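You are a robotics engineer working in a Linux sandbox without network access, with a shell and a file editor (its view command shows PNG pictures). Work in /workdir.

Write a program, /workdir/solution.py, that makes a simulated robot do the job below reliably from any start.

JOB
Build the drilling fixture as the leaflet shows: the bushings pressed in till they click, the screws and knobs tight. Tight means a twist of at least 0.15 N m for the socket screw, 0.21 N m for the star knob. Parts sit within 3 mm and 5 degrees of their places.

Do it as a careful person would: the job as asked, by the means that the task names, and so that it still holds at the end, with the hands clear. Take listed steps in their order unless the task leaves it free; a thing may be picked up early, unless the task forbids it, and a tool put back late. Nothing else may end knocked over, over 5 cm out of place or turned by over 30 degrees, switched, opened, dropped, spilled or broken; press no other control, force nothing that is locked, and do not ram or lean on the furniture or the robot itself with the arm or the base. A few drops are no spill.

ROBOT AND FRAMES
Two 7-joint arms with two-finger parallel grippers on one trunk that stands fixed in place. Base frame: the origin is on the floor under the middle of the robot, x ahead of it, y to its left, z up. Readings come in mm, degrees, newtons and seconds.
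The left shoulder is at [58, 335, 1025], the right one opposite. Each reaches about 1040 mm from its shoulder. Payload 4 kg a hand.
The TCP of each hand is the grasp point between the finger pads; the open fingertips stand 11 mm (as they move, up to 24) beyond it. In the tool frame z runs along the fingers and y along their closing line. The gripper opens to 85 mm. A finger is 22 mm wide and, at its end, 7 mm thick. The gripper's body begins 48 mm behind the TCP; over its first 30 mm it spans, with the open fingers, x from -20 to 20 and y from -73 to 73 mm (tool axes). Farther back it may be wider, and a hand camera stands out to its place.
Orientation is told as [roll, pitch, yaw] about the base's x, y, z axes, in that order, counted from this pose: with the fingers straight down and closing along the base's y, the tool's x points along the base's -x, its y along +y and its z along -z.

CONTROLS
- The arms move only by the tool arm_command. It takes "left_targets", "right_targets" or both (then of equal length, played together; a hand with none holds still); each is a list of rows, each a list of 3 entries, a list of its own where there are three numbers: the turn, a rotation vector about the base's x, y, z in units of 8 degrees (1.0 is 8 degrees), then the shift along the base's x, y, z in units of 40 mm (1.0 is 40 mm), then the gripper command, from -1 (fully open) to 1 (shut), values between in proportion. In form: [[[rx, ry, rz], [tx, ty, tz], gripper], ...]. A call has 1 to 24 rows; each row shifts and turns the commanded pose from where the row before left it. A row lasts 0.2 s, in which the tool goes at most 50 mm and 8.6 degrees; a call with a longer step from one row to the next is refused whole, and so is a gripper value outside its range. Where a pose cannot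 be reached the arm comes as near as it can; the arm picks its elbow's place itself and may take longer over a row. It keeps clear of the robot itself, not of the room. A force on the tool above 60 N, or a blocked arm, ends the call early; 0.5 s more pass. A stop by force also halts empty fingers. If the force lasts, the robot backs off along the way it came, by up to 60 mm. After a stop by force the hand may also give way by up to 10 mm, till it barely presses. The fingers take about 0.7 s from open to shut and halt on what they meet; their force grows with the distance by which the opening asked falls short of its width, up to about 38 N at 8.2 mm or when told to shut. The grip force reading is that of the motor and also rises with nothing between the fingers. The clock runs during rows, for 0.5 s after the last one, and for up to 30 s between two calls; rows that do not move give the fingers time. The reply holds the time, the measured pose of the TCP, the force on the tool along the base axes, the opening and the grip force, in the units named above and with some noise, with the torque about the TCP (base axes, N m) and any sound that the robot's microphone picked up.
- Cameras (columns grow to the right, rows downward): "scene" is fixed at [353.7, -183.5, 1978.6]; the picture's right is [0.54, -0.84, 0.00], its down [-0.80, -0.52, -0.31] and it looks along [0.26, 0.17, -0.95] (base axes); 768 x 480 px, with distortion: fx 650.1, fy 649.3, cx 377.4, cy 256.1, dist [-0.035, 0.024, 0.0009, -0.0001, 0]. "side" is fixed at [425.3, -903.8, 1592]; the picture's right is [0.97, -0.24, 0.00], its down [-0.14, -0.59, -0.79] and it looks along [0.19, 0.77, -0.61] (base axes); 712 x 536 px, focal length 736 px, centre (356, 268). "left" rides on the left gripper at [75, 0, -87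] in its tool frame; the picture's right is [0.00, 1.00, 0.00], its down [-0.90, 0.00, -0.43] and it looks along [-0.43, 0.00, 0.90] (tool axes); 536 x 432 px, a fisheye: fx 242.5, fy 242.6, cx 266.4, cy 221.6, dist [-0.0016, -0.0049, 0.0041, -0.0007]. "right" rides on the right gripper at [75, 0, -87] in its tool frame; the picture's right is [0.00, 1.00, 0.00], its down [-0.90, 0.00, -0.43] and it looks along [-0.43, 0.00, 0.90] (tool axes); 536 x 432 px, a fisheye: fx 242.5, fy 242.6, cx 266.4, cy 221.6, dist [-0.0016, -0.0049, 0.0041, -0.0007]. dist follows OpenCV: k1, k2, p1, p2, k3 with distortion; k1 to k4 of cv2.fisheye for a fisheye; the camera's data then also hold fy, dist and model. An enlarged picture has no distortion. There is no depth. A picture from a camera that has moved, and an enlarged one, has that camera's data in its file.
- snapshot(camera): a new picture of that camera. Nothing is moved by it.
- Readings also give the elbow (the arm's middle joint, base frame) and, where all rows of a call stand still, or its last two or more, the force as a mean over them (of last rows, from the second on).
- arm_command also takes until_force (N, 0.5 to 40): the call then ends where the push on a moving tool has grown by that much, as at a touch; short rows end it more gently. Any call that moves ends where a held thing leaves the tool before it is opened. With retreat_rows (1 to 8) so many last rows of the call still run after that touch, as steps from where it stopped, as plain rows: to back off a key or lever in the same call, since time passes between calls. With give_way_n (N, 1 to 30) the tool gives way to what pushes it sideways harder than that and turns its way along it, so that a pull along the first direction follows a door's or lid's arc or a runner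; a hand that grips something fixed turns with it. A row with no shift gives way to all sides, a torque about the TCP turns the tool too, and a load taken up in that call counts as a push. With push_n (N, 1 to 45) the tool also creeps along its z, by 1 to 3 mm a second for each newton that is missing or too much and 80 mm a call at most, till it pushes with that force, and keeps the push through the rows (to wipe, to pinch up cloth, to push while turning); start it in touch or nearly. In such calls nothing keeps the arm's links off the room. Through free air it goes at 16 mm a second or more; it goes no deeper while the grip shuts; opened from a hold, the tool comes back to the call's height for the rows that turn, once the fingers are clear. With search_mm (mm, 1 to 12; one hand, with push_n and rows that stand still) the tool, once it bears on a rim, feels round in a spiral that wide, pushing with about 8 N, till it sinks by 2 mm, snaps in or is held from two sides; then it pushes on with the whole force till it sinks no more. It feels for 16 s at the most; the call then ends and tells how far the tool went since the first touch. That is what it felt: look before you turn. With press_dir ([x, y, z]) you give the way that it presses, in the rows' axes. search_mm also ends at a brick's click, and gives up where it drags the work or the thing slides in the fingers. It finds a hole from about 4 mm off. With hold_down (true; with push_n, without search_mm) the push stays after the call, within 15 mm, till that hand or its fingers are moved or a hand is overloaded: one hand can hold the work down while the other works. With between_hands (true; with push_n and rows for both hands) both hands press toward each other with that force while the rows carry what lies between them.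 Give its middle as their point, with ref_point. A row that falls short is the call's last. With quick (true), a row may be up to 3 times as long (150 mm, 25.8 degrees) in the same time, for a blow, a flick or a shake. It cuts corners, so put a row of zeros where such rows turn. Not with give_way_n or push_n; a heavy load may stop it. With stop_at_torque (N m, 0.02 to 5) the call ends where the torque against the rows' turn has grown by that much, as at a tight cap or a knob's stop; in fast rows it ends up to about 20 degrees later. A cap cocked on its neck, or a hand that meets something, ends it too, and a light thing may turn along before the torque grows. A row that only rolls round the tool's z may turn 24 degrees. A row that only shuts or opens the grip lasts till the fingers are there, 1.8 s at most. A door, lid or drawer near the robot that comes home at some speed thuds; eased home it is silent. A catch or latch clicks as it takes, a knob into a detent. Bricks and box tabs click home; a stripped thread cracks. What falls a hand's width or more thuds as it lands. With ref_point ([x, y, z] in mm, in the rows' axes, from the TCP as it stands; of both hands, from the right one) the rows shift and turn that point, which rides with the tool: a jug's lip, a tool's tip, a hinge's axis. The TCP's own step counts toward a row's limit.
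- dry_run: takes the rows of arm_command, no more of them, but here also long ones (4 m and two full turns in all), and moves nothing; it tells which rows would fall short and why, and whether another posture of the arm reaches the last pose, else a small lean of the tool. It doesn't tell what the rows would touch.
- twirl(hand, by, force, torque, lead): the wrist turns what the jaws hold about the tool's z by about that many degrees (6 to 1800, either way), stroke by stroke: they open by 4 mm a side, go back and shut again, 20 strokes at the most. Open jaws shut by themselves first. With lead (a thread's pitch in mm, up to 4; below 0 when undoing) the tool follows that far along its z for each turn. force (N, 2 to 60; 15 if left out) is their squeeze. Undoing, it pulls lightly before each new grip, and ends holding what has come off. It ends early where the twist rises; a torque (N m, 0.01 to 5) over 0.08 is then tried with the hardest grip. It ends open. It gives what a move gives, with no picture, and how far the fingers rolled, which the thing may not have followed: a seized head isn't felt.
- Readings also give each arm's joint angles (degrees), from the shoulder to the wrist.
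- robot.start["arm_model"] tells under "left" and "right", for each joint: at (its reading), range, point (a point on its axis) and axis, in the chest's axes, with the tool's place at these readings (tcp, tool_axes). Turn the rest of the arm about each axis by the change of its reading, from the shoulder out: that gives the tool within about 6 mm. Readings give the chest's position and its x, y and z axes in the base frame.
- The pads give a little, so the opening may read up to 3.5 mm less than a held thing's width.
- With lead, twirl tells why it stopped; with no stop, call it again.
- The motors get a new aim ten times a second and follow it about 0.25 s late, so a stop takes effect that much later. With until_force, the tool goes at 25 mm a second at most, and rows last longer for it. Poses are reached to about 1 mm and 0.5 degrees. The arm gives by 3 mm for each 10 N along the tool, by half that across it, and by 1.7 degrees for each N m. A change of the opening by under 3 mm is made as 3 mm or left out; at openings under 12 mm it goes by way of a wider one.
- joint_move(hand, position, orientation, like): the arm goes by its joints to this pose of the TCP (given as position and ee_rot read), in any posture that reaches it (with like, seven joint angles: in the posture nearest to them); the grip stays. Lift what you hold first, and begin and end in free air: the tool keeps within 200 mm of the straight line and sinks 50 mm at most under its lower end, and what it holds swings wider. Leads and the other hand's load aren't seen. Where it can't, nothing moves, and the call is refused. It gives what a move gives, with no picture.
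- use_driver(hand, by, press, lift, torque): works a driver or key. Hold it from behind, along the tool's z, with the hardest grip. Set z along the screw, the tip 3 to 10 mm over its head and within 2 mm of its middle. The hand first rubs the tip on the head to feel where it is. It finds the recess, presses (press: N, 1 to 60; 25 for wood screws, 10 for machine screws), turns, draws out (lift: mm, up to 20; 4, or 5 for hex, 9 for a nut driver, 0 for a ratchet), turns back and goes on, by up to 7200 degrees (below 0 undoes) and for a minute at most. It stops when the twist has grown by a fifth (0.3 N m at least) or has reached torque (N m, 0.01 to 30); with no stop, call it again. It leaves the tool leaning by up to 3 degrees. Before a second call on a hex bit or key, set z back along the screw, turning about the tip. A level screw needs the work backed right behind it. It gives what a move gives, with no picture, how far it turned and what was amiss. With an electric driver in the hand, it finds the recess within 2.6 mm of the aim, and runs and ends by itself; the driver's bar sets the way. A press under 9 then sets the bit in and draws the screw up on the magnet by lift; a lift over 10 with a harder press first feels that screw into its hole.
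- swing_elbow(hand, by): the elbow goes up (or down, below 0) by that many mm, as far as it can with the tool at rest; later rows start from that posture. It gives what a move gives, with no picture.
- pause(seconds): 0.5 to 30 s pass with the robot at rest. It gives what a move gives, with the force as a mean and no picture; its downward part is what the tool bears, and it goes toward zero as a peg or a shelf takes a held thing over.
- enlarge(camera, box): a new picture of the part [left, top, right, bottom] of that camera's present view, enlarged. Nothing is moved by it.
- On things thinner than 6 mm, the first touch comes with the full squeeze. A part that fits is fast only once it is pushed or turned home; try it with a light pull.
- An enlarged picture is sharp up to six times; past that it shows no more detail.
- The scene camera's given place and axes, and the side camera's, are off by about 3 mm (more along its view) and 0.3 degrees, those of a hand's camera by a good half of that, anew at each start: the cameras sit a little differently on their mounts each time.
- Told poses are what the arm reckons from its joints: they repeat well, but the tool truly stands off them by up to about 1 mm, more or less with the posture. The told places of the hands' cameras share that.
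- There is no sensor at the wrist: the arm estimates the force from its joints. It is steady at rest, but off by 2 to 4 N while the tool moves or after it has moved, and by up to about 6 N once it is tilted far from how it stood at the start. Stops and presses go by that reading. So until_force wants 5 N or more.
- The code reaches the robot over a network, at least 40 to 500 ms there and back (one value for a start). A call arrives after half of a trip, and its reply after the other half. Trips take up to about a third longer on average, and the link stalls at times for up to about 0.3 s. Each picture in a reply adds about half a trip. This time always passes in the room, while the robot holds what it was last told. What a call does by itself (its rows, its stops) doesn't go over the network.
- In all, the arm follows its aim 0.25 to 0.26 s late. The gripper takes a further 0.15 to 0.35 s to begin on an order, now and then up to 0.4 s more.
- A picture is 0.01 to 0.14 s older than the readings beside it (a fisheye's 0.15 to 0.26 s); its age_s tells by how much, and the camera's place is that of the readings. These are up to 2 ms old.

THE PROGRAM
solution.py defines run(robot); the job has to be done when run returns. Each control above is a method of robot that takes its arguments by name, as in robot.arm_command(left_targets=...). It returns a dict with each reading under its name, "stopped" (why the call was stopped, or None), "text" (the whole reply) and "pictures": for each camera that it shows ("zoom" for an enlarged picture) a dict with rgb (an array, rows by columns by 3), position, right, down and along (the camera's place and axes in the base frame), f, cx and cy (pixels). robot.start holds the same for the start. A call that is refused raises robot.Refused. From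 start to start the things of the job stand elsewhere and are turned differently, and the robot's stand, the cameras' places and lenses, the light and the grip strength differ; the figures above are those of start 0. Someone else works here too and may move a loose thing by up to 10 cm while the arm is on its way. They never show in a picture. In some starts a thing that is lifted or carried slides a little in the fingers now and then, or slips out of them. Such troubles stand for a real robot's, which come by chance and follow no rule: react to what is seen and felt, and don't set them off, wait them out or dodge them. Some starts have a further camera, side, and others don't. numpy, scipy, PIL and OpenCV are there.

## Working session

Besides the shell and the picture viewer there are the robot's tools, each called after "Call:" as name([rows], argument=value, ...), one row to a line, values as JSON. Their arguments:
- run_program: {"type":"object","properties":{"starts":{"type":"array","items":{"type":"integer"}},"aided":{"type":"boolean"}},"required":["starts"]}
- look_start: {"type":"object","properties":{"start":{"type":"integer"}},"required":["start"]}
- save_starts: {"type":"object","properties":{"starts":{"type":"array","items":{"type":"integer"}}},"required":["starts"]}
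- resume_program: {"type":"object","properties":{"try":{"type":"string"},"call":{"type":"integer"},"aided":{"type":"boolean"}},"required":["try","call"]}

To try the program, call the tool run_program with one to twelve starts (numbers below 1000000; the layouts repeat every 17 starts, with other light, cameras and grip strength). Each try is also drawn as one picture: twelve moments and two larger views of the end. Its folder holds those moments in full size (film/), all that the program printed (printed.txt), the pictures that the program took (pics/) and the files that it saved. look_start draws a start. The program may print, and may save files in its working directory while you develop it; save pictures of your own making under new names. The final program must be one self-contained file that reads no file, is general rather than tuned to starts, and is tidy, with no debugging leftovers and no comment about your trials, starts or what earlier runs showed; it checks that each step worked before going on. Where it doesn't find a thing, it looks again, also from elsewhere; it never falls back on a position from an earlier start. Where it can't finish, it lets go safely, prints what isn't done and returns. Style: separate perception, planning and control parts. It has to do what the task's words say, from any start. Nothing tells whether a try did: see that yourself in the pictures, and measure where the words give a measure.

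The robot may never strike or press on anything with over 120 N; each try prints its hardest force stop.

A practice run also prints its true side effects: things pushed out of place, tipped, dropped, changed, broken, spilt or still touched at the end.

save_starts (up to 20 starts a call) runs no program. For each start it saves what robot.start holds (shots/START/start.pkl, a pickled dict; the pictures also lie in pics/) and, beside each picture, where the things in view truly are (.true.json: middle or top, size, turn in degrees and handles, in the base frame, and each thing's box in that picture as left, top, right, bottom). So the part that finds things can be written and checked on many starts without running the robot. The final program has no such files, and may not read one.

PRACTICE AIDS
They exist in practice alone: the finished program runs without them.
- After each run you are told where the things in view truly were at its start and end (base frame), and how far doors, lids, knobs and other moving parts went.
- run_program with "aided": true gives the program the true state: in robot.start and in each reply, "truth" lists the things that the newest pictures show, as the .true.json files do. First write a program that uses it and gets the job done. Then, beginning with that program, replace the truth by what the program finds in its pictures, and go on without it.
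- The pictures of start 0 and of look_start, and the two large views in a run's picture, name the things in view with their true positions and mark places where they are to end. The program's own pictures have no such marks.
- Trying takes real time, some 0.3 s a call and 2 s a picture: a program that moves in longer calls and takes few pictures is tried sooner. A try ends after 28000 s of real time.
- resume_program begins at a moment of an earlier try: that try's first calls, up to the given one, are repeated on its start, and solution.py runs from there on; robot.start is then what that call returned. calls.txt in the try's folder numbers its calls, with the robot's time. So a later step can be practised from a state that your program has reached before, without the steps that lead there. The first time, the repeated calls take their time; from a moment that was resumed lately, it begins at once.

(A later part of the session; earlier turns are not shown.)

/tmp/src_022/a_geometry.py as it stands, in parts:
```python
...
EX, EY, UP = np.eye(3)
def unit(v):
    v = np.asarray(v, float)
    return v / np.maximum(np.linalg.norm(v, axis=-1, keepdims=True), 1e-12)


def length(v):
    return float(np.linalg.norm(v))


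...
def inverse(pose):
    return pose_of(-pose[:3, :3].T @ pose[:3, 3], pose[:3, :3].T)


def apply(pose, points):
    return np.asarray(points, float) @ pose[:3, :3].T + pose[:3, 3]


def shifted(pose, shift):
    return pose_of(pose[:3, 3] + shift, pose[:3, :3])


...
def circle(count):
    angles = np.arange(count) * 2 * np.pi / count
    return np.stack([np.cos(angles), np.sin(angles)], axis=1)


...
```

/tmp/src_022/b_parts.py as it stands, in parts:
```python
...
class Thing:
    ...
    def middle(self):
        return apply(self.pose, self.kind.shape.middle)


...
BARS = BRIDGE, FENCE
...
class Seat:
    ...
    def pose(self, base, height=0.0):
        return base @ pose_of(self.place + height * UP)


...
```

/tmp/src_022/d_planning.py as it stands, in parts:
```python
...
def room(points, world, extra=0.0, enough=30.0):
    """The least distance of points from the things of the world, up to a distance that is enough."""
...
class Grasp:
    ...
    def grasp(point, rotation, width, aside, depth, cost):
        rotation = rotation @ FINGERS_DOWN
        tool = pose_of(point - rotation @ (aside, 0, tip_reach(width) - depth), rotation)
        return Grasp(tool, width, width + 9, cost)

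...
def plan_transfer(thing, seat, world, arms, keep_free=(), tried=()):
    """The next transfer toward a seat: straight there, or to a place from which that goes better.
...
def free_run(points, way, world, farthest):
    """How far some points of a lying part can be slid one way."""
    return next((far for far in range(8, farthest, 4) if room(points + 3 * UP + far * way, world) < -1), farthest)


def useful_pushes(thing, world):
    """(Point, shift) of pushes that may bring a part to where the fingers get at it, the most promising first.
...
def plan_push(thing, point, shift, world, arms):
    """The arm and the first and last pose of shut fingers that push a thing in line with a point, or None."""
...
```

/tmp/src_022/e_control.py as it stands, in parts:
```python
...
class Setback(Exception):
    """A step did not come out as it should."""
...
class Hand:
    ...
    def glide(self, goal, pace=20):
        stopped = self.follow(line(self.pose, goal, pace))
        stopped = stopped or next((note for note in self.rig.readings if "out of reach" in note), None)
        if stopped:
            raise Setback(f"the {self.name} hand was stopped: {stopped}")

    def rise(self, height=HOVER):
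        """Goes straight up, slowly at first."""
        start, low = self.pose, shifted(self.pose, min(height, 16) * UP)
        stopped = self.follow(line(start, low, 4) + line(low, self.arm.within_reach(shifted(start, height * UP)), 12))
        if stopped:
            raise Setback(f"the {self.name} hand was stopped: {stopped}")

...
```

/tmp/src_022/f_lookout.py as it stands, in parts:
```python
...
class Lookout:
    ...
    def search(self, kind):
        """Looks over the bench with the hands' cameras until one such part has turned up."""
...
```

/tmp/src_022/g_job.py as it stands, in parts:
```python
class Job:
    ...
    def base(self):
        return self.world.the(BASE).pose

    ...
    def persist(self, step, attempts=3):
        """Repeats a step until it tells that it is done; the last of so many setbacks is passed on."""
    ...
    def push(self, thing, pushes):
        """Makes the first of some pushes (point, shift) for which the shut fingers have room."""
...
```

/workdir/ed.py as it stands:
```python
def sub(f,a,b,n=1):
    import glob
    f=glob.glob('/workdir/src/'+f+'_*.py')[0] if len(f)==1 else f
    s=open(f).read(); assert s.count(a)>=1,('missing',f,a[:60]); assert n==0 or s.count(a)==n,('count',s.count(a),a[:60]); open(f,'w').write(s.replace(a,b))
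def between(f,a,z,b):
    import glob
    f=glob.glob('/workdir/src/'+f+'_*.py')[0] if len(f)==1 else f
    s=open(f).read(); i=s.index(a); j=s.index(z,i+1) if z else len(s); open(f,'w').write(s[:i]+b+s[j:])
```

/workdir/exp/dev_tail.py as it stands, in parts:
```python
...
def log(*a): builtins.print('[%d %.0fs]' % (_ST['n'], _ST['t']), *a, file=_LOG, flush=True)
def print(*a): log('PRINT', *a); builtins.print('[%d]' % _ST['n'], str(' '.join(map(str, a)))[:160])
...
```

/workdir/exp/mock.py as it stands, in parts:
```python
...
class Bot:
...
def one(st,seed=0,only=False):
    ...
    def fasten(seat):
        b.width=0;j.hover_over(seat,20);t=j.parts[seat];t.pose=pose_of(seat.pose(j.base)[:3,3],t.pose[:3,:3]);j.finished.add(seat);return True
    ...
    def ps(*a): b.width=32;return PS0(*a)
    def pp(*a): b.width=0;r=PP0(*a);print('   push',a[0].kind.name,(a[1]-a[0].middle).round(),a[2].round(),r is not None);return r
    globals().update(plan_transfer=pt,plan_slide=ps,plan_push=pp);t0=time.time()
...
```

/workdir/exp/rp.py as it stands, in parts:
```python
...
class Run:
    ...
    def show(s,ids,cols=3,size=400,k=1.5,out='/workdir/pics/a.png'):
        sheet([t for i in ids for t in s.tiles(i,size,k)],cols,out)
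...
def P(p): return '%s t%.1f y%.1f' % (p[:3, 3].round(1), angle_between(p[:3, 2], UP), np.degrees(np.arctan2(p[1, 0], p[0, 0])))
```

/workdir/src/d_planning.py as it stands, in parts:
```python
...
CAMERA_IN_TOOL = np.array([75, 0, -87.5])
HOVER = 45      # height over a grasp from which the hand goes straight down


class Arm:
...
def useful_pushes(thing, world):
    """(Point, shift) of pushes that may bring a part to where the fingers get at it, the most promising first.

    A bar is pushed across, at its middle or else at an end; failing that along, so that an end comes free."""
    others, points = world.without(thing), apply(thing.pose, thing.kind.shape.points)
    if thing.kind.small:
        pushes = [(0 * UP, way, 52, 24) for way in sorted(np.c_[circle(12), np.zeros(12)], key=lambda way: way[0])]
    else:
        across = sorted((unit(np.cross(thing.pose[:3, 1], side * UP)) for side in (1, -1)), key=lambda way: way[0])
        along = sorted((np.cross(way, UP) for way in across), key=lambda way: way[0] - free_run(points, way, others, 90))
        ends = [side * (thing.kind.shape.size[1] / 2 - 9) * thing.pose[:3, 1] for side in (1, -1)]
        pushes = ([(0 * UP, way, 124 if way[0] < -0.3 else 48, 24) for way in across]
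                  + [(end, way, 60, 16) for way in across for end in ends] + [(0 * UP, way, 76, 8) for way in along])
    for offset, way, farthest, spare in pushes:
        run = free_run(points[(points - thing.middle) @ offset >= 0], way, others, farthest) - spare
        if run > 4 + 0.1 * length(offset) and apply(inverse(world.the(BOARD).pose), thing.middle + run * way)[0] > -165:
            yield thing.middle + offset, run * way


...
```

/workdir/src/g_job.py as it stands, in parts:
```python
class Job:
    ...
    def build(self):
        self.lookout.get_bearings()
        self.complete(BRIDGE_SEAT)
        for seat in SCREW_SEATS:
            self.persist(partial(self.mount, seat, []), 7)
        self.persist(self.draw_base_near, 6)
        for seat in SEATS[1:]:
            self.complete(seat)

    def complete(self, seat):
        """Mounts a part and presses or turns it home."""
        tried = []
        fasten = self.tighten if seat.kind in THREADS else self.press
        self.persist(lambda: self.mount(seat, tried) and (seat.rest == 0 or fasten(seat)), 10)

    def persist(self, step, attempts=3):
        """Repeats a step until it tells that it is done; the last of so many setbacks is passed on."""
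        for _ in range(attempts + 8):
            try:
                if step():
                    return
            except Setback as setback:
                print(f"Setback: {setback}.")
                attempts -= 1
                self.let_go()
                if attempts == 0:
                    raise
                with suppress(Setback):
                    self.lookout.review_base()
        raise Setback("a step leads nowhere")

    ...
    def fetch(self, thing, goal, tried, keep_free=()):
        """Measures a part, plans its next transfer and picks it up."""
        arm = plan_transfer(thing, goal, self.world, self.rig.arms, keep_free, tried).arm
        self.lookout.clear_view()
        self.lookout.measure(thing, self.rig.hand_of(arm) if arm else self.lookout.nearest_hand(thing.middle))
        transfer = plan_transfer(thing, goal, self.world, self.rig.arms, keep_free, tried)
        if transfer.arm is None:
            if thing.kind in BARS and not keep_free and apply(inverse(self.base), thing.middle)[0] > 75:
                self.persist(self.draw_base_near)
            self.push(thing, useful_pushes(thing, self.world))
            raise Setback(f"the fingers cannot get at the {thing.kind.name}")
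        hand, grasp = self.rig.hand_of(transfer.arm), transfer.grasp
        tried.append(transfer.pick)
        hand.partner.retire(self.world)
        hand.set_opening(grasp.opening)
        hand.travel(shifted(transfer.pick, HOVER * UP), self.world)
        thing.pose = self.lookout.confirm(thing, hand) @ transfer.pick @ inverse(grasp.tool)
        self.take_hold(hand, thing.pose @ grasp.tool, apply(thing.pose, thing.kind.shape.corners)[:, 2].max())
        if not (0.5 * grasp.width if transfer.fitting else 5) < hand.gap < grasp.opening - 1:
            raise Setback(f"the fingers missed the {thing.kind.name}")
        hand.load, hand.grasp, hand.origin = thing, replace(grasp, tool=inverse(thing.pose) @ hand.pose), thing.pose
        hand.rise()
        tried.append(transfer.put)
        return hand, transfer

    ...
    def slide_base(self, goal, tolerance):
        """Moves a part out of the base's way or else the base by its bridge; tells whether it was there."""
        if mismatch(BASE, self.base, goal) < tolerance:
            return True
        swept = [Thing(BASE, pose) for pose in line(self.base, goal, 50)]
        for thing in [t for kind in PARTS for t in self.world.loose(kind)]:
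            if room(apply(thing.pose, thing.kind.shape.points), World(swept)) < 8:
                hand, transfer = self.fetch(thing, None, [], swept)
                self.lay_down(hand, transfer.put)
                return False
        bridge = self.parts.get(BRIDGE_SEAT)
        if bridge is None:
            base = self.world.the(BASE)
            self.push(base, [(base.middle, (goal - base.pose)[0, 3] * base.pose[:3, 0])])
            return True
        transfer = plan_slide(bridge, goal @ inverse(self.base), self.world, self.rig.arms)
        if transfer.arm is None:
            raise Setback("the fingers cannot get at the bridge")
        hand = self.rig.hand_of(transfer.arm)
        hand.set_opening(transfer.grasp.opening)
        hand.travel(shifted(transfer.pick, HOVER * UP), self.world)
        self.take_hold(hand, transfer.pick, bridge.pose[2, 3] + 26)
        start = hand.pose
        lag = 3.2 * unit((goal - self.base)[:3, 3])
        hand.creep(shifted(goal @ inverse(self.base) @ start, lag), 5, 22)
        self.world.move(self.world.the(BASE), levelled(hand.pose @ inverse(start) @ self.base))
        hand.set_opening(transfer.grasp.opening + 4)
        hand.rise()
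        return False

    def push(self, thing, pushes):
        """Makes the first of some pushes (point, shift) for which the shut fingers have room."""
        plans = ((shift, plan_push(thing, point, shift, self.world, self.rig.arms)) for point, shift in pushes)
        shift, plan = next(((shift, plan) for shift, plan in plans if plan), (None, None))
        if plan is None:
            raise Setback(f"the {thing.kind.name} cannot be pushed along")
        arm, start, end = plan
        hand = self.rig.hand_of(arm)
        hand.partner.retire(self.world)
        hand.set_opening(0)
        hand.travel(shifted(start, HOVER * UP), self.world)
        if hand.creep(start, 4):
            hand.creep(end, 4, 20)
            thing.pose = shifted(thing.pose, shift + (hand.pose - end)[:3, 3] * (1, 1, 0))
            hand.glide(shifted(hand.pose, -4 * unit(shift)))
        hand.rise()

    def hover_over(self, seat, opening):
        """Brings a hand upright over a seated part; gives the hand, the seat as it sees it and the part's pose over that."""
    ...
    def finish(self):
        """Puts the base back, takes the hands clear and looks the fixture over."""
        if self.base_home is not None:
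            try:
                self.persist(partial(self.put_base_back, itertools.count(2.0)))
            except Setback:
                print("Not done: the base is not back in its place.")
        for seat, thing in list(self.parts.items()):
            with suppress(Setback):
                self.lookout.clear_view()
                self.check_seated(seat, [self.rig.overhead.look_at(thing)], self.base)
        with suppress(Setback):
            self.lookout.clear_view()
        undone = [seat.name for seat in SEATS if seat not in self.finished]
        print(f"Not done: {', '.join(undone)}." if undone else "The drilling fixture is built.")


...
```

```bash
cd /workdir; f(){ echo "== $1"; W=150 ./L 022_start$1 $2 $3 a | grep -E "\. arm|PRINT" | sed -E 's/ q \[[^]]*\]//'; }; f 207 345 349; f 208 177 182; f 208 231 236; f 209 212 216; f 209 260 265; f 209 306 311; f 211 212 217; f 210 891 896
```

```text
== 207
[345] . arm_c r 8 uf8 [586.8, -32.0, 776.0] [-0.2, -44.1, 90.4] F [1.2, 0.2, 2.0] g 22.4 
[346] . arm_c r 1 [586.7, -32.0, 775.8] [-0.2, -44.1, 90.4] F [1.2, 0.3, 1.9] g 11.8 
[347] . arm_c r 8 [585.5, -31.7, 821.1] [-0.2, -44.0, 90.5] F [0.4, -0.5, 0.4] g 11.8 
[349] . arm_c r 24 [610.0, -67.4, 865.3] [-29.4, -32.1, 130.5] F [0.5, 0.5, 1.8] g 0.0 STOP stopped in row 9 (right hand)
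[349] PRINT Setback: the socket screw is not between the fingers.
== 208
[177] . arm_c r 1 [686.7, -431.8, 792.5] [0.1, 32.0, -131.6] F [-1.2, -0.4, 0.1] g 18.2 
[178] . arm_c r 8 uf8 [686.7, -431.8, 776.2] [0.0, 32.0, -132.2] F [0.2, 0.4, -0.3] g 18.2 
[179] . arm_c r 1 [686.7, -431.8, 776.2] [0.0, 32.0, -132.2] F [0.2, 0.3, -0.2] g 6.3 
[180] . arm_c r 8 [686.6, -431.4, 822.2] [0.1, 32.0, -132.2] F [-0.4, -0.5, -1.0] g 6.3 
[182] . arm_c r 22 [677.5, -394.6, 853.5] [-0.3, 31.2, -128.6] F [0.5, -0.5, -0.9] g 0.0 STOP stopped in row 5 (right hand):
[182] PRINT Setback: the socket screw is not between the fingers.
== 208
[231] . arm_c r 1 [688.1, -396.4, 791.9] [-0.1, 26.0, 112.3] F [-0.4, 1.4, -0.6] g 22.1 
[232] . arm_c r 8 uf8 [687.5, -396.1, 777.4] [0.2, 25.5, 113.0] F [0.2, 1.5, 0.3] g 22.1 
[233] . arm_c r 1 [687.5, -396.1, 778.6] [0.2, 25.5, 113.0] F [1.3, 1.1, 0.6] g 12.9 
[234] . arm_c r 8 [687.5, -396.6, 823.4] [0.2, 25.4, 113.0] F [0.9, -0.1, -1.0] g 12.9 
[236] . arm_c r 24 [622.5, -26.9, 839.6] [-3.5, 14.9, -157.5] F [0.5, -0.5, -1.4] g 0.0 STOP stopped in row 19 (right hand)
[236] PRINT Setback: the socket screw is not between the fingers.
== 209
[213] . arm_c l 7 uf8 [590.3, -19.2, 789.7] [0.2, 54.2, 87.1] F [-0.4, -1.0, 0.2] g 21.6 
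[214] . arm_c l 8 uf8 [590.5, -19.1, 774.5] [0.1, 54.2, 87.1] F [-0.9, 0.0, -1.0] g 21.6 
[215] . arm_c l 1 [590.5, -19.1, 774.5] [0.2, 54.2, 87.1] F [-0.5, 0.0, -1.0] g 12.8 
[216] . arm_c l 8 [590.4, -19.0, 820.2] [0.1, 54.1, 87.1] F [-1.4, 0.3, -3.3] g 0.0 STOP stopped in row 8 (left hand): the 
[216] PRINT Setback: the socket screw is not between the fingers.
== 209
[260] . arm_c l 1 [588.4, -23.9, 792.3] [-0.3, -34.5, -102.5] F [-2.0, -0.9, -1.4] g 21.9 
[261] . arm_c l 8 uf8 [588.4, -24.1, 778.3] [0.6, -34.6, -103.5] F [-1.2, -1.7, 0.0] g 21.9 
[262] . arm_c l 1 [588.5, -23.9, 778.0] [0.5, -34.5, -103.5] F [-1.8, -0.7, -0.2] g 11.6 
[263] . arm_c l 8 [587.8, -24.1, 822.6] [0.5, -34.5, -103.5] F [-0.4, -2.8, 0.2] g 11.6 
[265] . arm_c l 24 [634.5, 6.1, 839.1] [38.9, -9.2, -168.2] F [-2.6, 0.1, 0.5] g 0.0 STOP stopped in row 12 (left hand): t
[265] PRINT Setback: the socket screw is not between the fingers.
== 209
[306] . arm_c r 7 uf8 [585.2, 18.0, 792.3] [-0.2, -24.3, -56.9] F [0.4, -2.7, 3.4] g 22.4 
[307] . arm_c r 1 [585.4, 17.8, 793.6] [-0.2, -24.3, -56.9] F [-0.2, -2.9, 3.4] g 22.4 
[308] . arm_c r 1 [585.0, 17.6, 793.1] [0.4, -24.4, -56.7] F [-1.1, -3.0, 0.7] g 22.4 
[309] . arm_c r 8 uf8 [584.3, 18.1, 777.5] [-0.2, -24.3, -57.0] F [0.3, 0.0, 0.9] g 22.4 
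[310] . arm_c r 1 [584.2, 18.1, 777.4] [-0.2, -24.3, -57.0] F [0.0, -0.2, 0.9] g 12.8 
[311] . arm_c r 8 [584.5, 17.5, 823.2] [-0.1, -24.3, -57.0] F [0.8, -1.6, -2.0] g 0.0 STOP stopped in row 8 (right hand): t
[311] PRINT Setback: the socket screw is not between the fingers.
== 211
[212] . arm_c l 1 [590.2, 72.1, 790.4] [-0.1, -44.7, -90.8] F [2.0, 0.9, 1.2] g 21.8 
[213] . arm_c l 1 [591.2, 71.7, 790.3] [-0.1, -44.7, -90.8] F [1.1, 0.8, 1.4] g 21.8 
[214] . arm_c l 1 [590.5, 71.8, 790.8] [0.1, -44.2, -91.0] F [0.4, 2.5, 0.5] g 21.8 
[215] . arm_c l 8 uf8 [590.4, 72.4, 775.8] [0.0, -44.2, -90.4] F [0.1, 2.3, 0.2] g 21.8 
[216] . arm_c l 1 [590.2, 72.2, 775.6] [0.1, -44.2, -90.4] F [0.1, 2.4, 0.2] g 11.5 
[217] . arm_c l 8 [590.0, 72.0, 820.9] [0.1, -44.1, -90.4] F [-1.2, 1.0, 0.0] g 0.0 STOP stopped in row 8 (left hand): the
[217] PRINT Setback: the socket screw is not between the fingers.
== 210
[891] . arm_c r 1 [611.4, -246.2, 809.4] [0.0, 0.2, -164.2] F [1.1, -0.2, -0.9] g 30.8 
[892] . arm_c r 1 [611.2, -244.8, 808.6] [0.0, 0.2, -164.2] F [0.8, 0.5, -0.6] g 30.8 
[893] . arm_c r 1 [611.2, -245.1, 809.5] [0.0, -0.3, -164.2] F [-0.7, -0.2, -0.3] g 30.8 
[894] . arm_c r 7 uf8 [611.5, -245.8, 797.5] [0.0, -0.3, -163.7] F [0.0, -1.4, -2.5] g 30.8 
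[895] . arm_c r 1 [611.1, -245.4, 797.5] [0.0, 0.0, -163.7] F [-0.1, -1.9, -2.6] g 21.6 
[896] . arm_c r 8 [610.9, -245.9, 818.3] [0.0, 0.1, -163.7] F [0.2, 0.0, -2.2] g 0.0 STOP stopped in row 6 (right hand): th
[896] PRINT Setback: the yellow bushing is not between the fingers.
```

```bash
cd /workdir; W=170 ./L 022_start210 310 552 a | grep -E "confirm|refit socket|PRINT|STOP|g [0-5]\.[0-9] q" | sed -E 's/ q \[[^]]*\]//' | head -50; awk '$4~/enlarge/ && $1>305 && $1<556 {printf "%s ",$1}' runs/022_start210/calls.txt
```

```text
[318] #293 refit socket screw 0.63 [ 808.8 -207.7 754.4] t85.2 y-99.6 d[-0.07 -0.01 0.03] a5.2
[322] >> confirm socket screw right
[329] . arm_c r 1 [805.9, -197.6, 781.3] [9.3, 22.8, -95.7] F [0.9, -0.7, -1.1] g 0.0 
[329] PRINT Setback: the fingers missed the socket screw.
[330] . arm_c r 8 [805.8, -197.5, 826.0] [9.3, 22.9, -95.8] F [1.6, -1.2, -2.1] g 0.0 
[332] . arm_c r 24 [589.7, -376.6, 1080.6] [-5.4, 15.6, -149.6] F [2.1, -0.7, -1.0] g 0.0 
[333] . arm_c r 15 [319.9, -599.1, 1079.9] [-0.2, -0.1, 134.0] F [0.4, -2.8, -2.7] g 0.0 
[349] . arm_c r 24 [716.3, -238.9, 871.3] [12.5, 5.7, -170.2] F [0.1, 0.8, 0.1] g 0.0 
[350] . arm_c r 3 [765.7, -194.8, 846.2] [13.9, 5.4, -167.3] F [-0.9, -2.3, -1.5] g 0.0 
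[354] . arm_c r 10 [725.0, -229.4, 831.9] [-1.5, -0.1, 129.2] F [1.1, -1.0, -0.9] g 0.0 
[356] #331 refit socket screw 0.62 [ 809.4 -207.7 754.2] t85.3 y-100.9 d[-0.06 0. 0.02] a10.4
[359] >> confirm socket screw right
[364] . arm_c r 1 [796.4, -199.5, 783.7] [-16.4, 7.4, 117.4] F [-1.7, -0.7, 0.6] g 0.0 
[364] PRINT Setback: the fingers missed the socket screw.
[365] . arm_c r 8 [796.3, -199.4, 790.7] [-16.3, 7.3, 117.4] F [2.3, -1.1, -2.1] g 0.0 STOP stopped in row 4 (right hand): the held thing left
[367] . arm_c r 24 [402.4, -530.1, 1031.3] [-2.5, 2.3, 135.8] F [0.4, -0.7, -1.7] g 0.0 
[368] . arm_c r 5 [319.9, -600.7, 1080.0] [0.2, 0.0, 133.6] F [0.8, 1.3, -0.6] g 0.0 
[395] . arm_c r 24 [740.2, -235.2, 1079.7] [-15.6, 8.4, 155.6] F [1.6, -1.2, -3.0] g 0.0 
[396] . arm_c r 13 [775.8, -206.9, 849.7] [-13.0, 3.3, 156.1] F [0.2, 0.5, -1.7] g 0.0 
[400] . arm_c r 17 [780.1, -213.1, 850.1] [22.3, -9.0, -107.5] F [1.7, -0.8, -5.0] g 0.0 
[402] #380 refit socket screw 0.77 [ 815. -204.7 756.4] t81.4 y-92.3 d[-0.03 0.01 0.04] a9.2
[405] >> confirm socket screw right
[419] . arm_c r 1 [809.2, -199.4, 784.3] [24.9, -7.5, -90.6] F [1.6, -0.2, -4.9] g 0.0 
[419] PRINT Setback: the fingers missed the socket screw.
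[420] . arm_c r 8 [808.5, -200.2, 829.6] [24.9, -7.5, -90.6] F [2.5, -0.6, -5.1] g 0.0 
[422] . arm_c r 24 [591.5, -377.9, 1080.7] [12.1, 8.2, -139.8] F [1.8, 0.4, -3.5] g 0.0 
[423] . arm_c r 15 [319.9, -599.1, 1080.3] [-0.2, -0.1, 133.7] F [-0.1, 1.2, -3.3] g 0.0 
[450] . arm_c r 24 [686.9, -227.1, 880.4] [-10.0, 7.4, -174.5] F [0.4, -1.3, -0.9] g 0.0 
[451] . arm_c r 5 [765.0, -150.4, 841.2] [-11.3, 10.5, -168.9] F [1.2, -2.5, -0.8] g 0.0 
[455] . arm_c r 11 [742.1, -225.2, 832.1] [-2.0, 0.1, 128.8] F [1.3, -0.9, -2.4] g 0.0 
[457] #429 refit socket screw 0.70 [ 825.5 -204. 754.2] t83.1 y-89.4 d[ 0.16 0.39 -0.7 ] a20.2
[460] >> confirm socket screw right
[468] . arm_c r 1 [835.2, -192.9, 781.2] [26.1, 21.6, -169.5] F [1.9, 1.0, -1.9] g 0.0 
[468] PRINT Setback: the fingers missed the socket screw.
[469] . arm_c r 8 [835.0, -193.0, 825.9] [26.0, 21.6, -169.5] F [3.2, -0.1, -5.8] g 0.0 
[471] . arm_c r 24 [613.9, -366.8, 1079.9] [10.7, 19.5, 176.9] F [1.6, -0.8, -3.0] g 0.0 
[472] . arm_c r 16 [320.2, -599.8, 1080.5] [-0.1, -0.3, 133.8] F [2.4, -0.6, -1.3] g 0.0 
[488] . arm_c r 24 [687.5, -227.2, 882.8] [-10.1, 7.3, -174.5] F [-1.2, -0.7, -1.9] g 0.0 
[489] . arm_c r 5 [765.1, -151.2, 840.5] [-11.4, 10.1, -169.0] F [1.6, -0.2, -1.8] g 0.0 
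[493] . arm_c r 11 [742.0, -225.3, 832.0] [-1.6, 0.0, 129.2] F [-1.2, 0.7, -1.3] g 0.0 
[495] #466 refit socket screw 0.66 [ 825.7 -207.7 754.4] t84.1 y-90.9 d[ 0. 0.01 -0.05] a1.9
[498] >> confirm socket screw right
[508] . arm_c r 1 [825.1, -201.0, 786.3] [-16.8, 0.3, 89.1] F [1.1, -0.5, -1.9] g 0.0 
[508] PRINT Setback: the fingers missed the socket screw.
[509] . arm_c r 8 [824.2, -201.4, 831.0] [-16.7, 0.3, 89.1] F [0.8, -1.2, -2.2] g 0.0 
[511] . arm_c r 24 [600.1, -379.1, 1080.4] [-13.2, 6.1, 116.6] F [0.3, -0.5, -1.2] g 0.0 
[512] . arm_c r 15 [319.8, -600.4, 1079.8] [0.2, 0.0, 133.9] F [-1.3, -1.8, -3.3] g 0.0 
[539] . arm_c r 24 [720.5, -252.3, 875.5] [12.4, 9.9, -170.9] F [0.1, -1.2, -0.9] g 0.0 
[540] . arm_c r 4 [788.0, -195.1, 841.0] [15.2, 10.6, -166.6] F [-0.4, -1.0, -3.6] g 0.0 
[544] . arm_c r 15 [862.9, -194.0, 876.3] [-36.4, -18.2, 119.3] F [2.8, -3.2, -2.0] g 0.0 
306 307 308 309 314 318 324 335 336 337 338 339 340 341 342 343 344 345 346 347 352 356 361 370 371 372 373 374 375 376 377 378 379 380 381 382 383 384 385 386 387 388 389 390 391 392 393 398 402 407 425 426 427 428 429 430 431 432 433 434 435 436 437 438 439 440 441 442 443 444 445 446 447 448 453 457 462 474 475 476 477 478 479 480 481 482 483 484 485 486 491 495 500 514 515 516 517 518 519 520 521 522 523 524 525 526 527 528 529 530 531 532 533 534 535 536 537 542 546 551 
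```

```bash
cd /workdir; export OMP_NUM_THREADS=1; cat exp/rp.py; python3 - <<'E'
exec(open('/workdir/exp/rp.py').read())
R=Run('022_start210'); R.show([293,331,380,429,466,515])
E
```

```text
"""Replay helpers: R=Run('011_start4'); name,args,res=R[i]; R.show([i,...])"""
exec(open('/workdir/exp/off.py').read())
import os
KINDS={k.name:k for k in list(globals().values()) if isinstance(k,Kind)}
class Run:
    def __init__(s,d):
        s.d='/workdir/runs/'+d; s.rec=pickle.load(open(s.d+'/rec.pkl','rb'))
        ns=[int(l.split()[0]) for l in open(s.d+'/calls.txt') if l.split()[3].startswith('enlarge') and 'refus' not in l]
        fs=sorted(glob.glob(s.d+'/pics/*_zoom.png'),key=lambda f:int(os.path.basename(f).split('_')[0]))
        for l in open(s.d+'/log.txt') if d.startswith('015') else ():
            if 'REFUSED' in l: k=int(l[1:].split()[0]); ns=[n+(n>=k) for n in ns]
        s.files=dict(zip(ns,fs)); s.arms={n:Arm(n,[0,0,1024.7]) for n in('left','right')}
        if len(ns)!=len(fs): print('pics',len(ns),len(fs))
    def dec(s,x):
        if isinstance(x,tuple) and x and isinstance(x[0],str):
            if x[0]=='view':
                f=f'{s.d}/v{x[1]}.jpg'; rgb=cv2.imread(s.files.get(x[1],f) if not os.path.exists(f) else f)[...,::-1].copy()
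                v=View(dict(x[2],rgb=rgb),x[3],x[4],s.dec(x[5]));v.rgb=rgb;v.truth=x[6];v.n=x[1];return v
            if x[0]=='kind': return gripper(x[2]) if x[1]=='hand' else KINDS[x[1]]
            if x[0]=='thing': return Thing(s.dec(x[1]),x[2],x[3])
            if x[0]=='world': return World(s.dec(x[1]))
            if x[0]=='arm': return s.arms[x[1]]
        if isinstance(x,list): return [s.dec(e) for e in x]
        return x
    def __getitem__(s,i):
        name,n,a,r=s.rec[i]; return name,s.dec(a),s.dec(r)
    def tiles(s,i,size=400,k=1.5):
        name,a,r=s[i];kind=a[0]
        if name=='find': views,pose,others=[a[1]],r[0][1] if r else None,a[2].things
        elif name in('credit','agreement'): views,pose,others=a[2],a[1],a[3] if len(a)>3 else ()
        elif name=='fit': views,pose,others=a[2],r,a[5] if len(a)>5 else ()
        elif name=='refit': views,pose,others=a[2],r[1],a[4] if len(a)>4 else ()
        if pose is None: return [label(cv2.resize(v.rgb,(size,size)),f'#{i}') for v in views]
        return [label(draw(v,[(kind,pose)],others,(apply(pose,kind.shape.middle),kind.shape.radius*(k if kind.small else 1)),size),f'#{i} {name}') for v in views]
    def show(s,ids,cols=3,size=400,k=1.5,out='/workdir/pics/a.png'):
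        sheet([t for i in ids for t in s.tiles(i,size,k)],cols,out)
def sheet(T,cols=3,out='/workdir/pics/a.png'):
    cols=min(cols,len(T));T=T+[T[0]*0]*(-len(T)%cols)
    cv2.imwrite(out,np.vstack([np.hstack(T[i:i+cols]) for i in range(0,len(T),cols)])[...,::-1])
def P(p): return '%s t%.1f y%.1f' % (p[:3, 3].round(1), angle_between(p[:3, 2], UP), np.degrees(np.arctan2(p[1, 0], p[0, 0])))
```

View /workdir/pics/a.png

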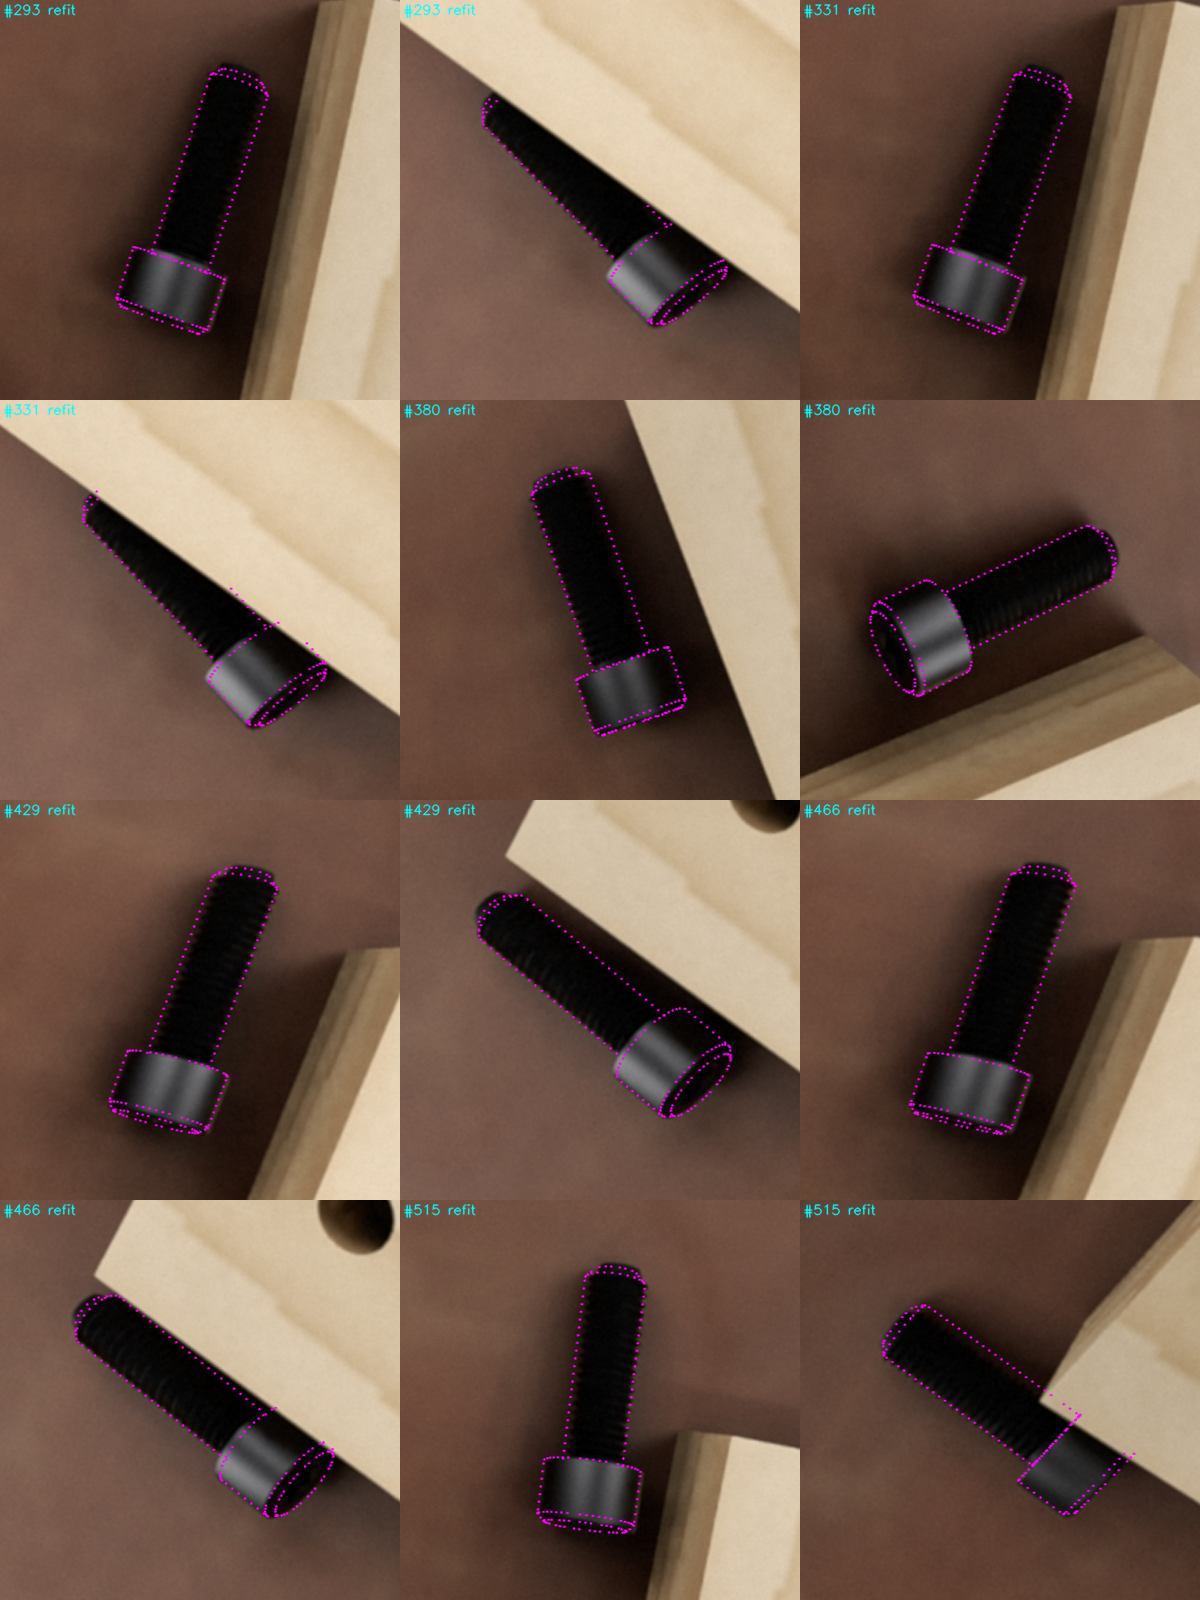

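```bash
cd /workdir; python3 - <<'E'
import glob,re
rows=[]
for f in sorted(glob.glob('runs/0[12]*/log.txt')):
    if f<'runs/016': continue
    L=open(f).read().split('\n');last=None
    for i,l in enumerate(L):
        if 'plan_transfer' in l: last=l
        if '>> confirm' in l and last and 'exact=0' in last:
            res='ok'
            for m in L[i+1:]:
                if 'PRINT Setback' in m: res=m.split('Setback: ')[1][:38];break
                if '>> mount' in m or '>> review' in m: break
            g=re.search(r'plan_transfer (.*?) (left|right) c([\d.]+).* w(\S+) pick \[(.*?)\] t(\S+)',last)
            rows.append((float(g[3]),f[5:17],g[1][-6:],g[4],' '.join(x.split('.')[0] for x in g[5].split()[:2]),res))
for r in sorted(rows): print(*r)
E
```

```text
1.6 017_start29/  screw 34.5/39.5 586 -317 ok
1.8 016_start22/  screw 34.3/39.3 530 -166 ok
1.8 018_start39/  screw 34.3/39.3 528 -165 ok
1.9 016_start20/  screw 34.4/39.4 563 -306 ok
1.9 022_start207  screw 34.4/39.4 562 -305 ok
1.9 022_start209  screw 34.3/39.3 530 -166 ok
2.1 017_start25/  screw 34.5/39.5 660 -300 ok
2.3 018_start21/  screw 33.6/38.8 693 -420 the socket screw is not between the fi
2.4 018_start21/  screw 8.1/18.0 686 -434 the fingers missed the socket screw.
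2.5 022_start208  screw 8.0/18.0 687 -431 the socket screw is not between the fi
2.6 016_start20/  screw 34.5/39.5 898 -346 ok
2.6 022_start210  screw 8.1/13.1 859 -208 ok
2.7 022_start207  screw 34.5/39.5 895 -344 ok
2.8 018_start23/  screw 8.0/13.0 851 -200 ok
3.6 017_start33/  screw 14.5/20.0 864 -338 ok
3.6 018_start23/ bridge 33.9/39.4 771 306 ok
3.8 022_start220  screw 14.5/20.2 865 -341 ok
3.9 017_start32/  screw 33.9/38.9 856 -315 the fingers missed the socket screw.
4.0 018_start27/ r knob 37.1/42.1 897 -25 ok
4.1 016_start17/  screw 34.6/39.6 886 -55 ok
4.4 020_start18/ bridge 34.7/39.7 661 1 ok
4.6 020_start109 fence 31.9/38.4 807 172 the fence is no longer where it was.
4.7 016_start24/ fence 31.9/38.4 807 172 ok
4.8 020_start109 fence 31.1/38.3 845 226 the fence is not between the fingers.
5.0 018_start23/  screw 8.4/39.5 812 -186 the fingers missed the socket screw.
5.0 022_start210  screw 9.1/39.1 824 -201 the fingers missed the socket screw.
5.0 022_start211 fence 31.1/38.3 860 170 ok
5.2 017_start41/ fence 31.4/39.0 861 169 ok
5.2 020_start109 fence 31.9/38.4 857 232 the fence is not between the fingers.
5.4 022_start210  screw 8.7/22.5 806 -199 the fingers missed the socket screw.
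5.5 018_start23/  screw 13.6/24.0 795 -192 the fingers missed the socket screw.
5.5 022_start210  screw 9.9/38.2 809 -200 the fingers missed the socket screw.
5.7 022_start210  screw 7.4/13.1 835 -193 the fingers missed the socket screw.
5.8 022_start210  screw 13.8/23.6 795 -198 the fingers missed the socket screw.
```

```bash
cd /workdir; export OMP_NUM_THREADS=1; cat > /tmp/a.py <<'E'
exec(open('/workdir/exp/rp.py').read())
import re
for d,keys in eval(sys.argv[1]):
    R=Run(d)
    ids=[int(re.search(r'#(\d+)',l)[1]) for l in open(R.d+'/log.txt') if 'plan_transfer' in l and 'exact=0' in l and any(' c%s '%k in l for k in keys)]
    for i in ids[-5:]:
        if R.rec[i-1][0] not in('fit','refit'): continue
        a=R[i][1];th,w=a[0],a[2];th=min((t for t in w.things if t.kind is th.kind),key=lambda t:length(t.middle-th.middle))
        tr=plan_transfer(th,a[1],w,a[3])
        pl=next(((s,p) for pt,s in useful_pushes(th,w) if (p:=plan_push(th,pt,s,w,a[3]))),None)
        print(d,i,th.middle.round(),'c%.1f g%.1f w%.0f'%(tr.cost,tr.grasp.cost,tr.grasp.width),None if pl is None else (pl[0].round(),P(pl[1][1])),flush=True)
E
(python3 /tmp/a.py "[('022_start210',['5.4','5.5','5.7','5.0'])]" & python3 /tmp/a.py "[('018_start23',['5.0','5.5']),('017_start32',['3.9']),('016_start17',['4.1']),('022_start220',['3.8'])]"; wait) 2>&1 | tail -20
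```

```text
018_start23 282 [ 818. -207.  755.] c5.5 g4.0 w14 (array([-28.,   0.,   0.]), '[ 847.4 -207.   776.3] t160.0 y90.0')
022_start210 295 [ 817. -209.  755.] c5.4 g4.1 w9 None
018_start23 327 [ 825. -204.  755.] c5.0 g2.7 w8 (array([-28.,   0.,   0.]), '[ 850.9 -204.4  777.6] t160.0 y-0.0')
022_start210 382 [ 824. -205.  755.] c5.5 g3.0 w10 (array([-28.,   0.,   0.]), '[ 849.7 -204.8  778.1] t160.0 y-0.0')
017_start32 302 [ 858. -315.  755.] c3.9 g1.9 w34 None
022_start210 431 [ 834. -204.  755.] c5.4 g2.7 w10 (array([-28.,   0.,   0.]), '[ 860.2 -204.3  778. ] t160.0 y-0.0')
016_start17 199 [891. -52. 746.] c4.1 g1.8 w35 None
022_start220 250 [ 856. -342.  755.] c3.8 g2.0 w15 (array([-28.,   0.,   0.]), '[ 886.7 -337.1  778.3] t155.0 y87.6')
022_start210 468 [ 834. -208.  755.] c5.0 g2.9 w9 (array([-28.,   0.,   0.]), '[ 863.8 -207.8  776.6] t160.0 y90.0')
```

```bash
cd /workdir; export OMP_NUM_THREADS=1; PYTHONPATH=. python3 - <<'E'
from ed import *
sub('d','''        pushes = [(0 * UP, way, 52, 24) for way in sorted(np.c_[circle(12), np.zeros(12)], key=lambda way: way[0])]
''','''        pushes = [(aside * np.cross(UP, way), way, 112 if way[0] < -0.9 else 52, 24)
                  for way in sorted(np.c_[circle(12), np.zeros(12)], key=lambda way: way[0]) for aside in (0, 5, -5)]
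''')
sub('d','''        run = free_run(points[(points - thing.middle) @ offset >= 0], way, others, farthest) - spare
''','''        moving = points if thing.kind.small else points[(points - thing.middle) @ offset >= 0]
        run = free_run(moving, way, others, farthest) - spare
''')
sub('g','''        if transfer.arm is None:
            if thing.kind in BARS and not keep_free and apply(inverse(self.base), thing.middle)[0] > 75:
                self.persist(self.draw_base_near)
            self.push(thing, useful_pushes(thing, self.world))
            raise Setback(f"the fingers cannot get at the {thing.kind.name}")
''','''        if transfer.arm is None or (thing.kind.small and transfer.grasp.cost > SHAKY + 0.15 * len(tried)):
            if thing.kind in BARS and not keep_free and apply(inverse(self.base), thing.middle)[0] > 75:
                self.persist(self.draw_base_near)
            if self.push(thing, useful_pushes(thing, self.world), tried) or transfer.arm is None:
                raise Setback(f"the fingers cannot get at the {thing.kind.name}")
''')
sub('g','''            self.push(base, [(base.middle, (goal - base.pose)[0, 3] * base.pose[:3, 0])])
            return True
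''','''            if not self.push(base, [(base.middle, (goal - base.pose)[0, 3] * base.pose[:3, 0])], []):
                raise Setback("the base cannot be pushed along")
            return True
''')
sub('g','''    def push(self, thing, pushes):
        """Makes the first of some pushes (point, shift) for which the shut fingers have room."""
''','''    def push(self, thing, pushes, tried):
        """Makes the first of some pushes (point, shift) for which the shut fingers have room; tells if there was one."""
''')
sub('g','''            raise Setback(f"the {thing.kind.name} cannot be pushed along")
        arm, start, end = plan
''','''            return False
        arm, start, end = plan
        tried.append(start)
''')
sub('g','''            hand.glide(shifted(hand.pose, -4 * unit(shift)))
        hand.rise()
''','''            hand.glide(shifted(hand.pose, -4 * unit(shift)))
        hand.rise()
        return True
''')
sub('d','''HOVER = 45      # height over a grasp from which the hand goes straight down
''','''HOVER = 45      # height over a grasp from which the hand goes straight down
SHAKY = 2.5     # cost of a pinch from which on a small part is rather pushed to a better spot
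''')
sub('g','self.persist(partial(self.mount, seat, []), 7)','self.persist(partial(self.mount, seat, []))')
sub('g','self.persist(self.draw_base_near, 6)','self.persist(self.draw_base_near)')
sub('g','or fasten(seat)), 10)','or fasten(seat)))')
sub('g','''    def persist(self, step, attempts=3):''','''    def persist(self, step, attempts=15):''')
sub('g','range(attempts + 8)','range(2 * attempts + 5)')
sub('g','''> 75:
                self.persist(self.draw_base_near)''','''> 75:
                self.persist(self.draw_base_near, 3)''')
sub('g','itertools.count(2.0)))','itertools.count(2.0)), 5)')
E
(time python3 /tmp/a.py "[('022_start210',['5.4'])]" & J=1 python3 exp/mock.py 6 0 15; wait) 2>&1 | tail -30; W=170 ./L 022_start215 975 1040 | grep -E "refit star|PRINT|fit base" | head -30
```

```text
   push socket screw [0. 0. 0.] [14. 24.  0.] False
   push socket screw [-4.  2.  0.] [14. 24.  0.] False
   push socket screw [ 4. -2.  0.] [14. 24.  0.] False
   push socket screw [0. 0. 0.] [ 14. -24.   0.] False
   push socket screw [4. 2. 0.] [ 14. -24.   0.] False
   push socket screw [-4. -2.  0.] [ 14. -24.   0.] False
   push socket screw [0. 0. 0.] [ 24. -14.   0.] False
   push socket screw [2. 4. 0.] [ 24. -14.   0.] False
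   push socket screw [-2. -4.  0.] [ 24. -14.   0.] False
   push socket screw [0. 0. 0.] [24. 14.  0.] False
   push socket screw [-2.  4.  0.] [24. 14.  0.] False
   push socket screw [ 2. -4.  0.] [24. 14.  0.] False
   push socket screw [0. 0. 0.] [24.  0.  0.] False
   push socket screw [0. 5. 0.] [24.  0.  0.] False
   push socket screw [ 0. -5.  0.] [24.  0.  0.] False
Setback: the fingers missed the socket screw.
   socket screw [890. -52. 746.] r ROUGH3.4 c8.0 l32/17 w34 [590.   4. 757.] 0s
   socket screw [590.  -5. 755.] l c3.5 l44/40 w13 fit 0s
   socket screw [ 617. -113.  755.] r c0.8 l6/5 w13 [590.   4. 757.] 0s
   socket screw [590.  -5. 755.] l c3.4 l45/40 w13 fit 0s
== 15/0 picks 14 rows 2992 51s
   bridge [835. 281. 753.] l c2.8 l24/20 w32 [590. -95. 751.] 0s
   socket screw [ 856. -315.  755.] r ROUGH2.5 c3.5 l16/16 w34 [598.   9. 757.] 0s
   push socket screw [0. 0. 0.] [ -0. -28.   0.] False
   push socket screw [5. 0. 0.] [ -0. -28.   0.] True
Setback: the fingers cannot get at the socket screw.
   socket screw [ 856. -343.  755.] r ROUGH1.7 c3.7 l25/25 w8 [590.  14. 757.] 0s
   socket screw [590.   5. 755.] l c3.5 l45/40 w13 fit 0s
   socket screw [ 654. -383.  755.] r c1.7 l22/24 w13 [ 656. -393.  757.] 0s
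   socket screw [ 660. -385.  755.] r c3.5 l44/40 w13 fit 0s
[978] #839 fit base [ 656.4 -153.4 751. ] t0.1 y0.5 d[0.89 0.51 1.63] a0.1
[979] #840 fit base [ 656.6 -153. 748.4] t0.1 y0.5 d[ 1.08 0.92 -0.92] a0.1
[981] #841 refit star knob 0.74 [706.7 -84.8 823.5] t7.9 y121.0 d[0.43 0.12 0.71] a7.8
[988] #842 refit star knob 0.73 [706.6 -84. 810.6] t4.5 y120.5 d[ 0.39 -0.15 -0.42] a4.1
[994] #843 refit star knob 0.69 [704.8 -80.3 812.7] t10.4 y120.4 d[-0.06 0.53 1.24] a10.3
[1007] #844 refit star knob 0.76 [706.5 -85.1 809.1] t8.5 y120.9 d[ 0.05 -0.87 -1.49] a8.7
[1014] #845 refit star knob 0.74 [706.5 -83.7 809.7] t3.5 y120.7 d[ 0.15 -0.12 -1.07] a3.5
[1021] #846 refit star knob 0.69 [704.3 -80.9 813.4] t11.7 y121.1 d[ 0.23 -0.17 2.62] a11.8
[1036] #847 refit star knob 0.71 [706.5 -85.2 809.4] t7.4 y121.6 d[-0.57 -0.88 -1.53] a7.4
[1039] PRINT Setback: the left knob does not keep still in the fingers.
```

```bash
cd /workdir; export OMP_NUM_THREADS=1; sed -i 's/def pp(\*a): b.width=0;r=PP0(\*a);print(/def pp(*a): r=PP0(*a);b.width*=r is None;r is None or print(/' exp/mock.py; python3 - <<'E'
exec(open('/workdir/exp/rp.py').read())
R=Run('022_start215'); R.show([841,842,843,844],cols=4,size=330)
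E
for s in 207 208 209 210 211 215 220; do echo -n "$s: "; awk '/>> insert/{if(n)printf "%s ",n; n=0} />> measure_load/{n++} END{print n}' runs/022_start$s/log.txt; done; for s in 25 26 29 30 32 33 41; do echo -n "$s: "; awk '/>> insert/{if(n)printf "%s ",n; n=0} />> measure_load/{n++} END{print n}' runs/017_start$s/log.txt; done
```

```text
207: 4 2 5 2 2 2 5 2 2 2
208: 3 2 2 2 2 2 3 2 2 2
209: 3 7 3 2 2 3 2 2 2 2
210: 12 2 2 2 2 2 7 2 2 2
211: 2 3 2 2 2 2 3 3 2 2
215: 4 2 2 2 2 2 2 7 3 2 2
220: 2 2 2 2 2 2 4 2 2 2
25: 6 2 3 2 2 4 2 2 3 3
26: 2 2 2 2 2 2 2 2 2 2
29: 2 2 2 2 2 2 5 2 2 2
30: 3 2 2 2 4 3 4 10 2 2 2
32: 5 2 2 2 4 2 3 3 2 2
33: 2 2 4 2 2 2 2 2 2 2
41: 4 2 2 2 4 2 4 2 2 2
```

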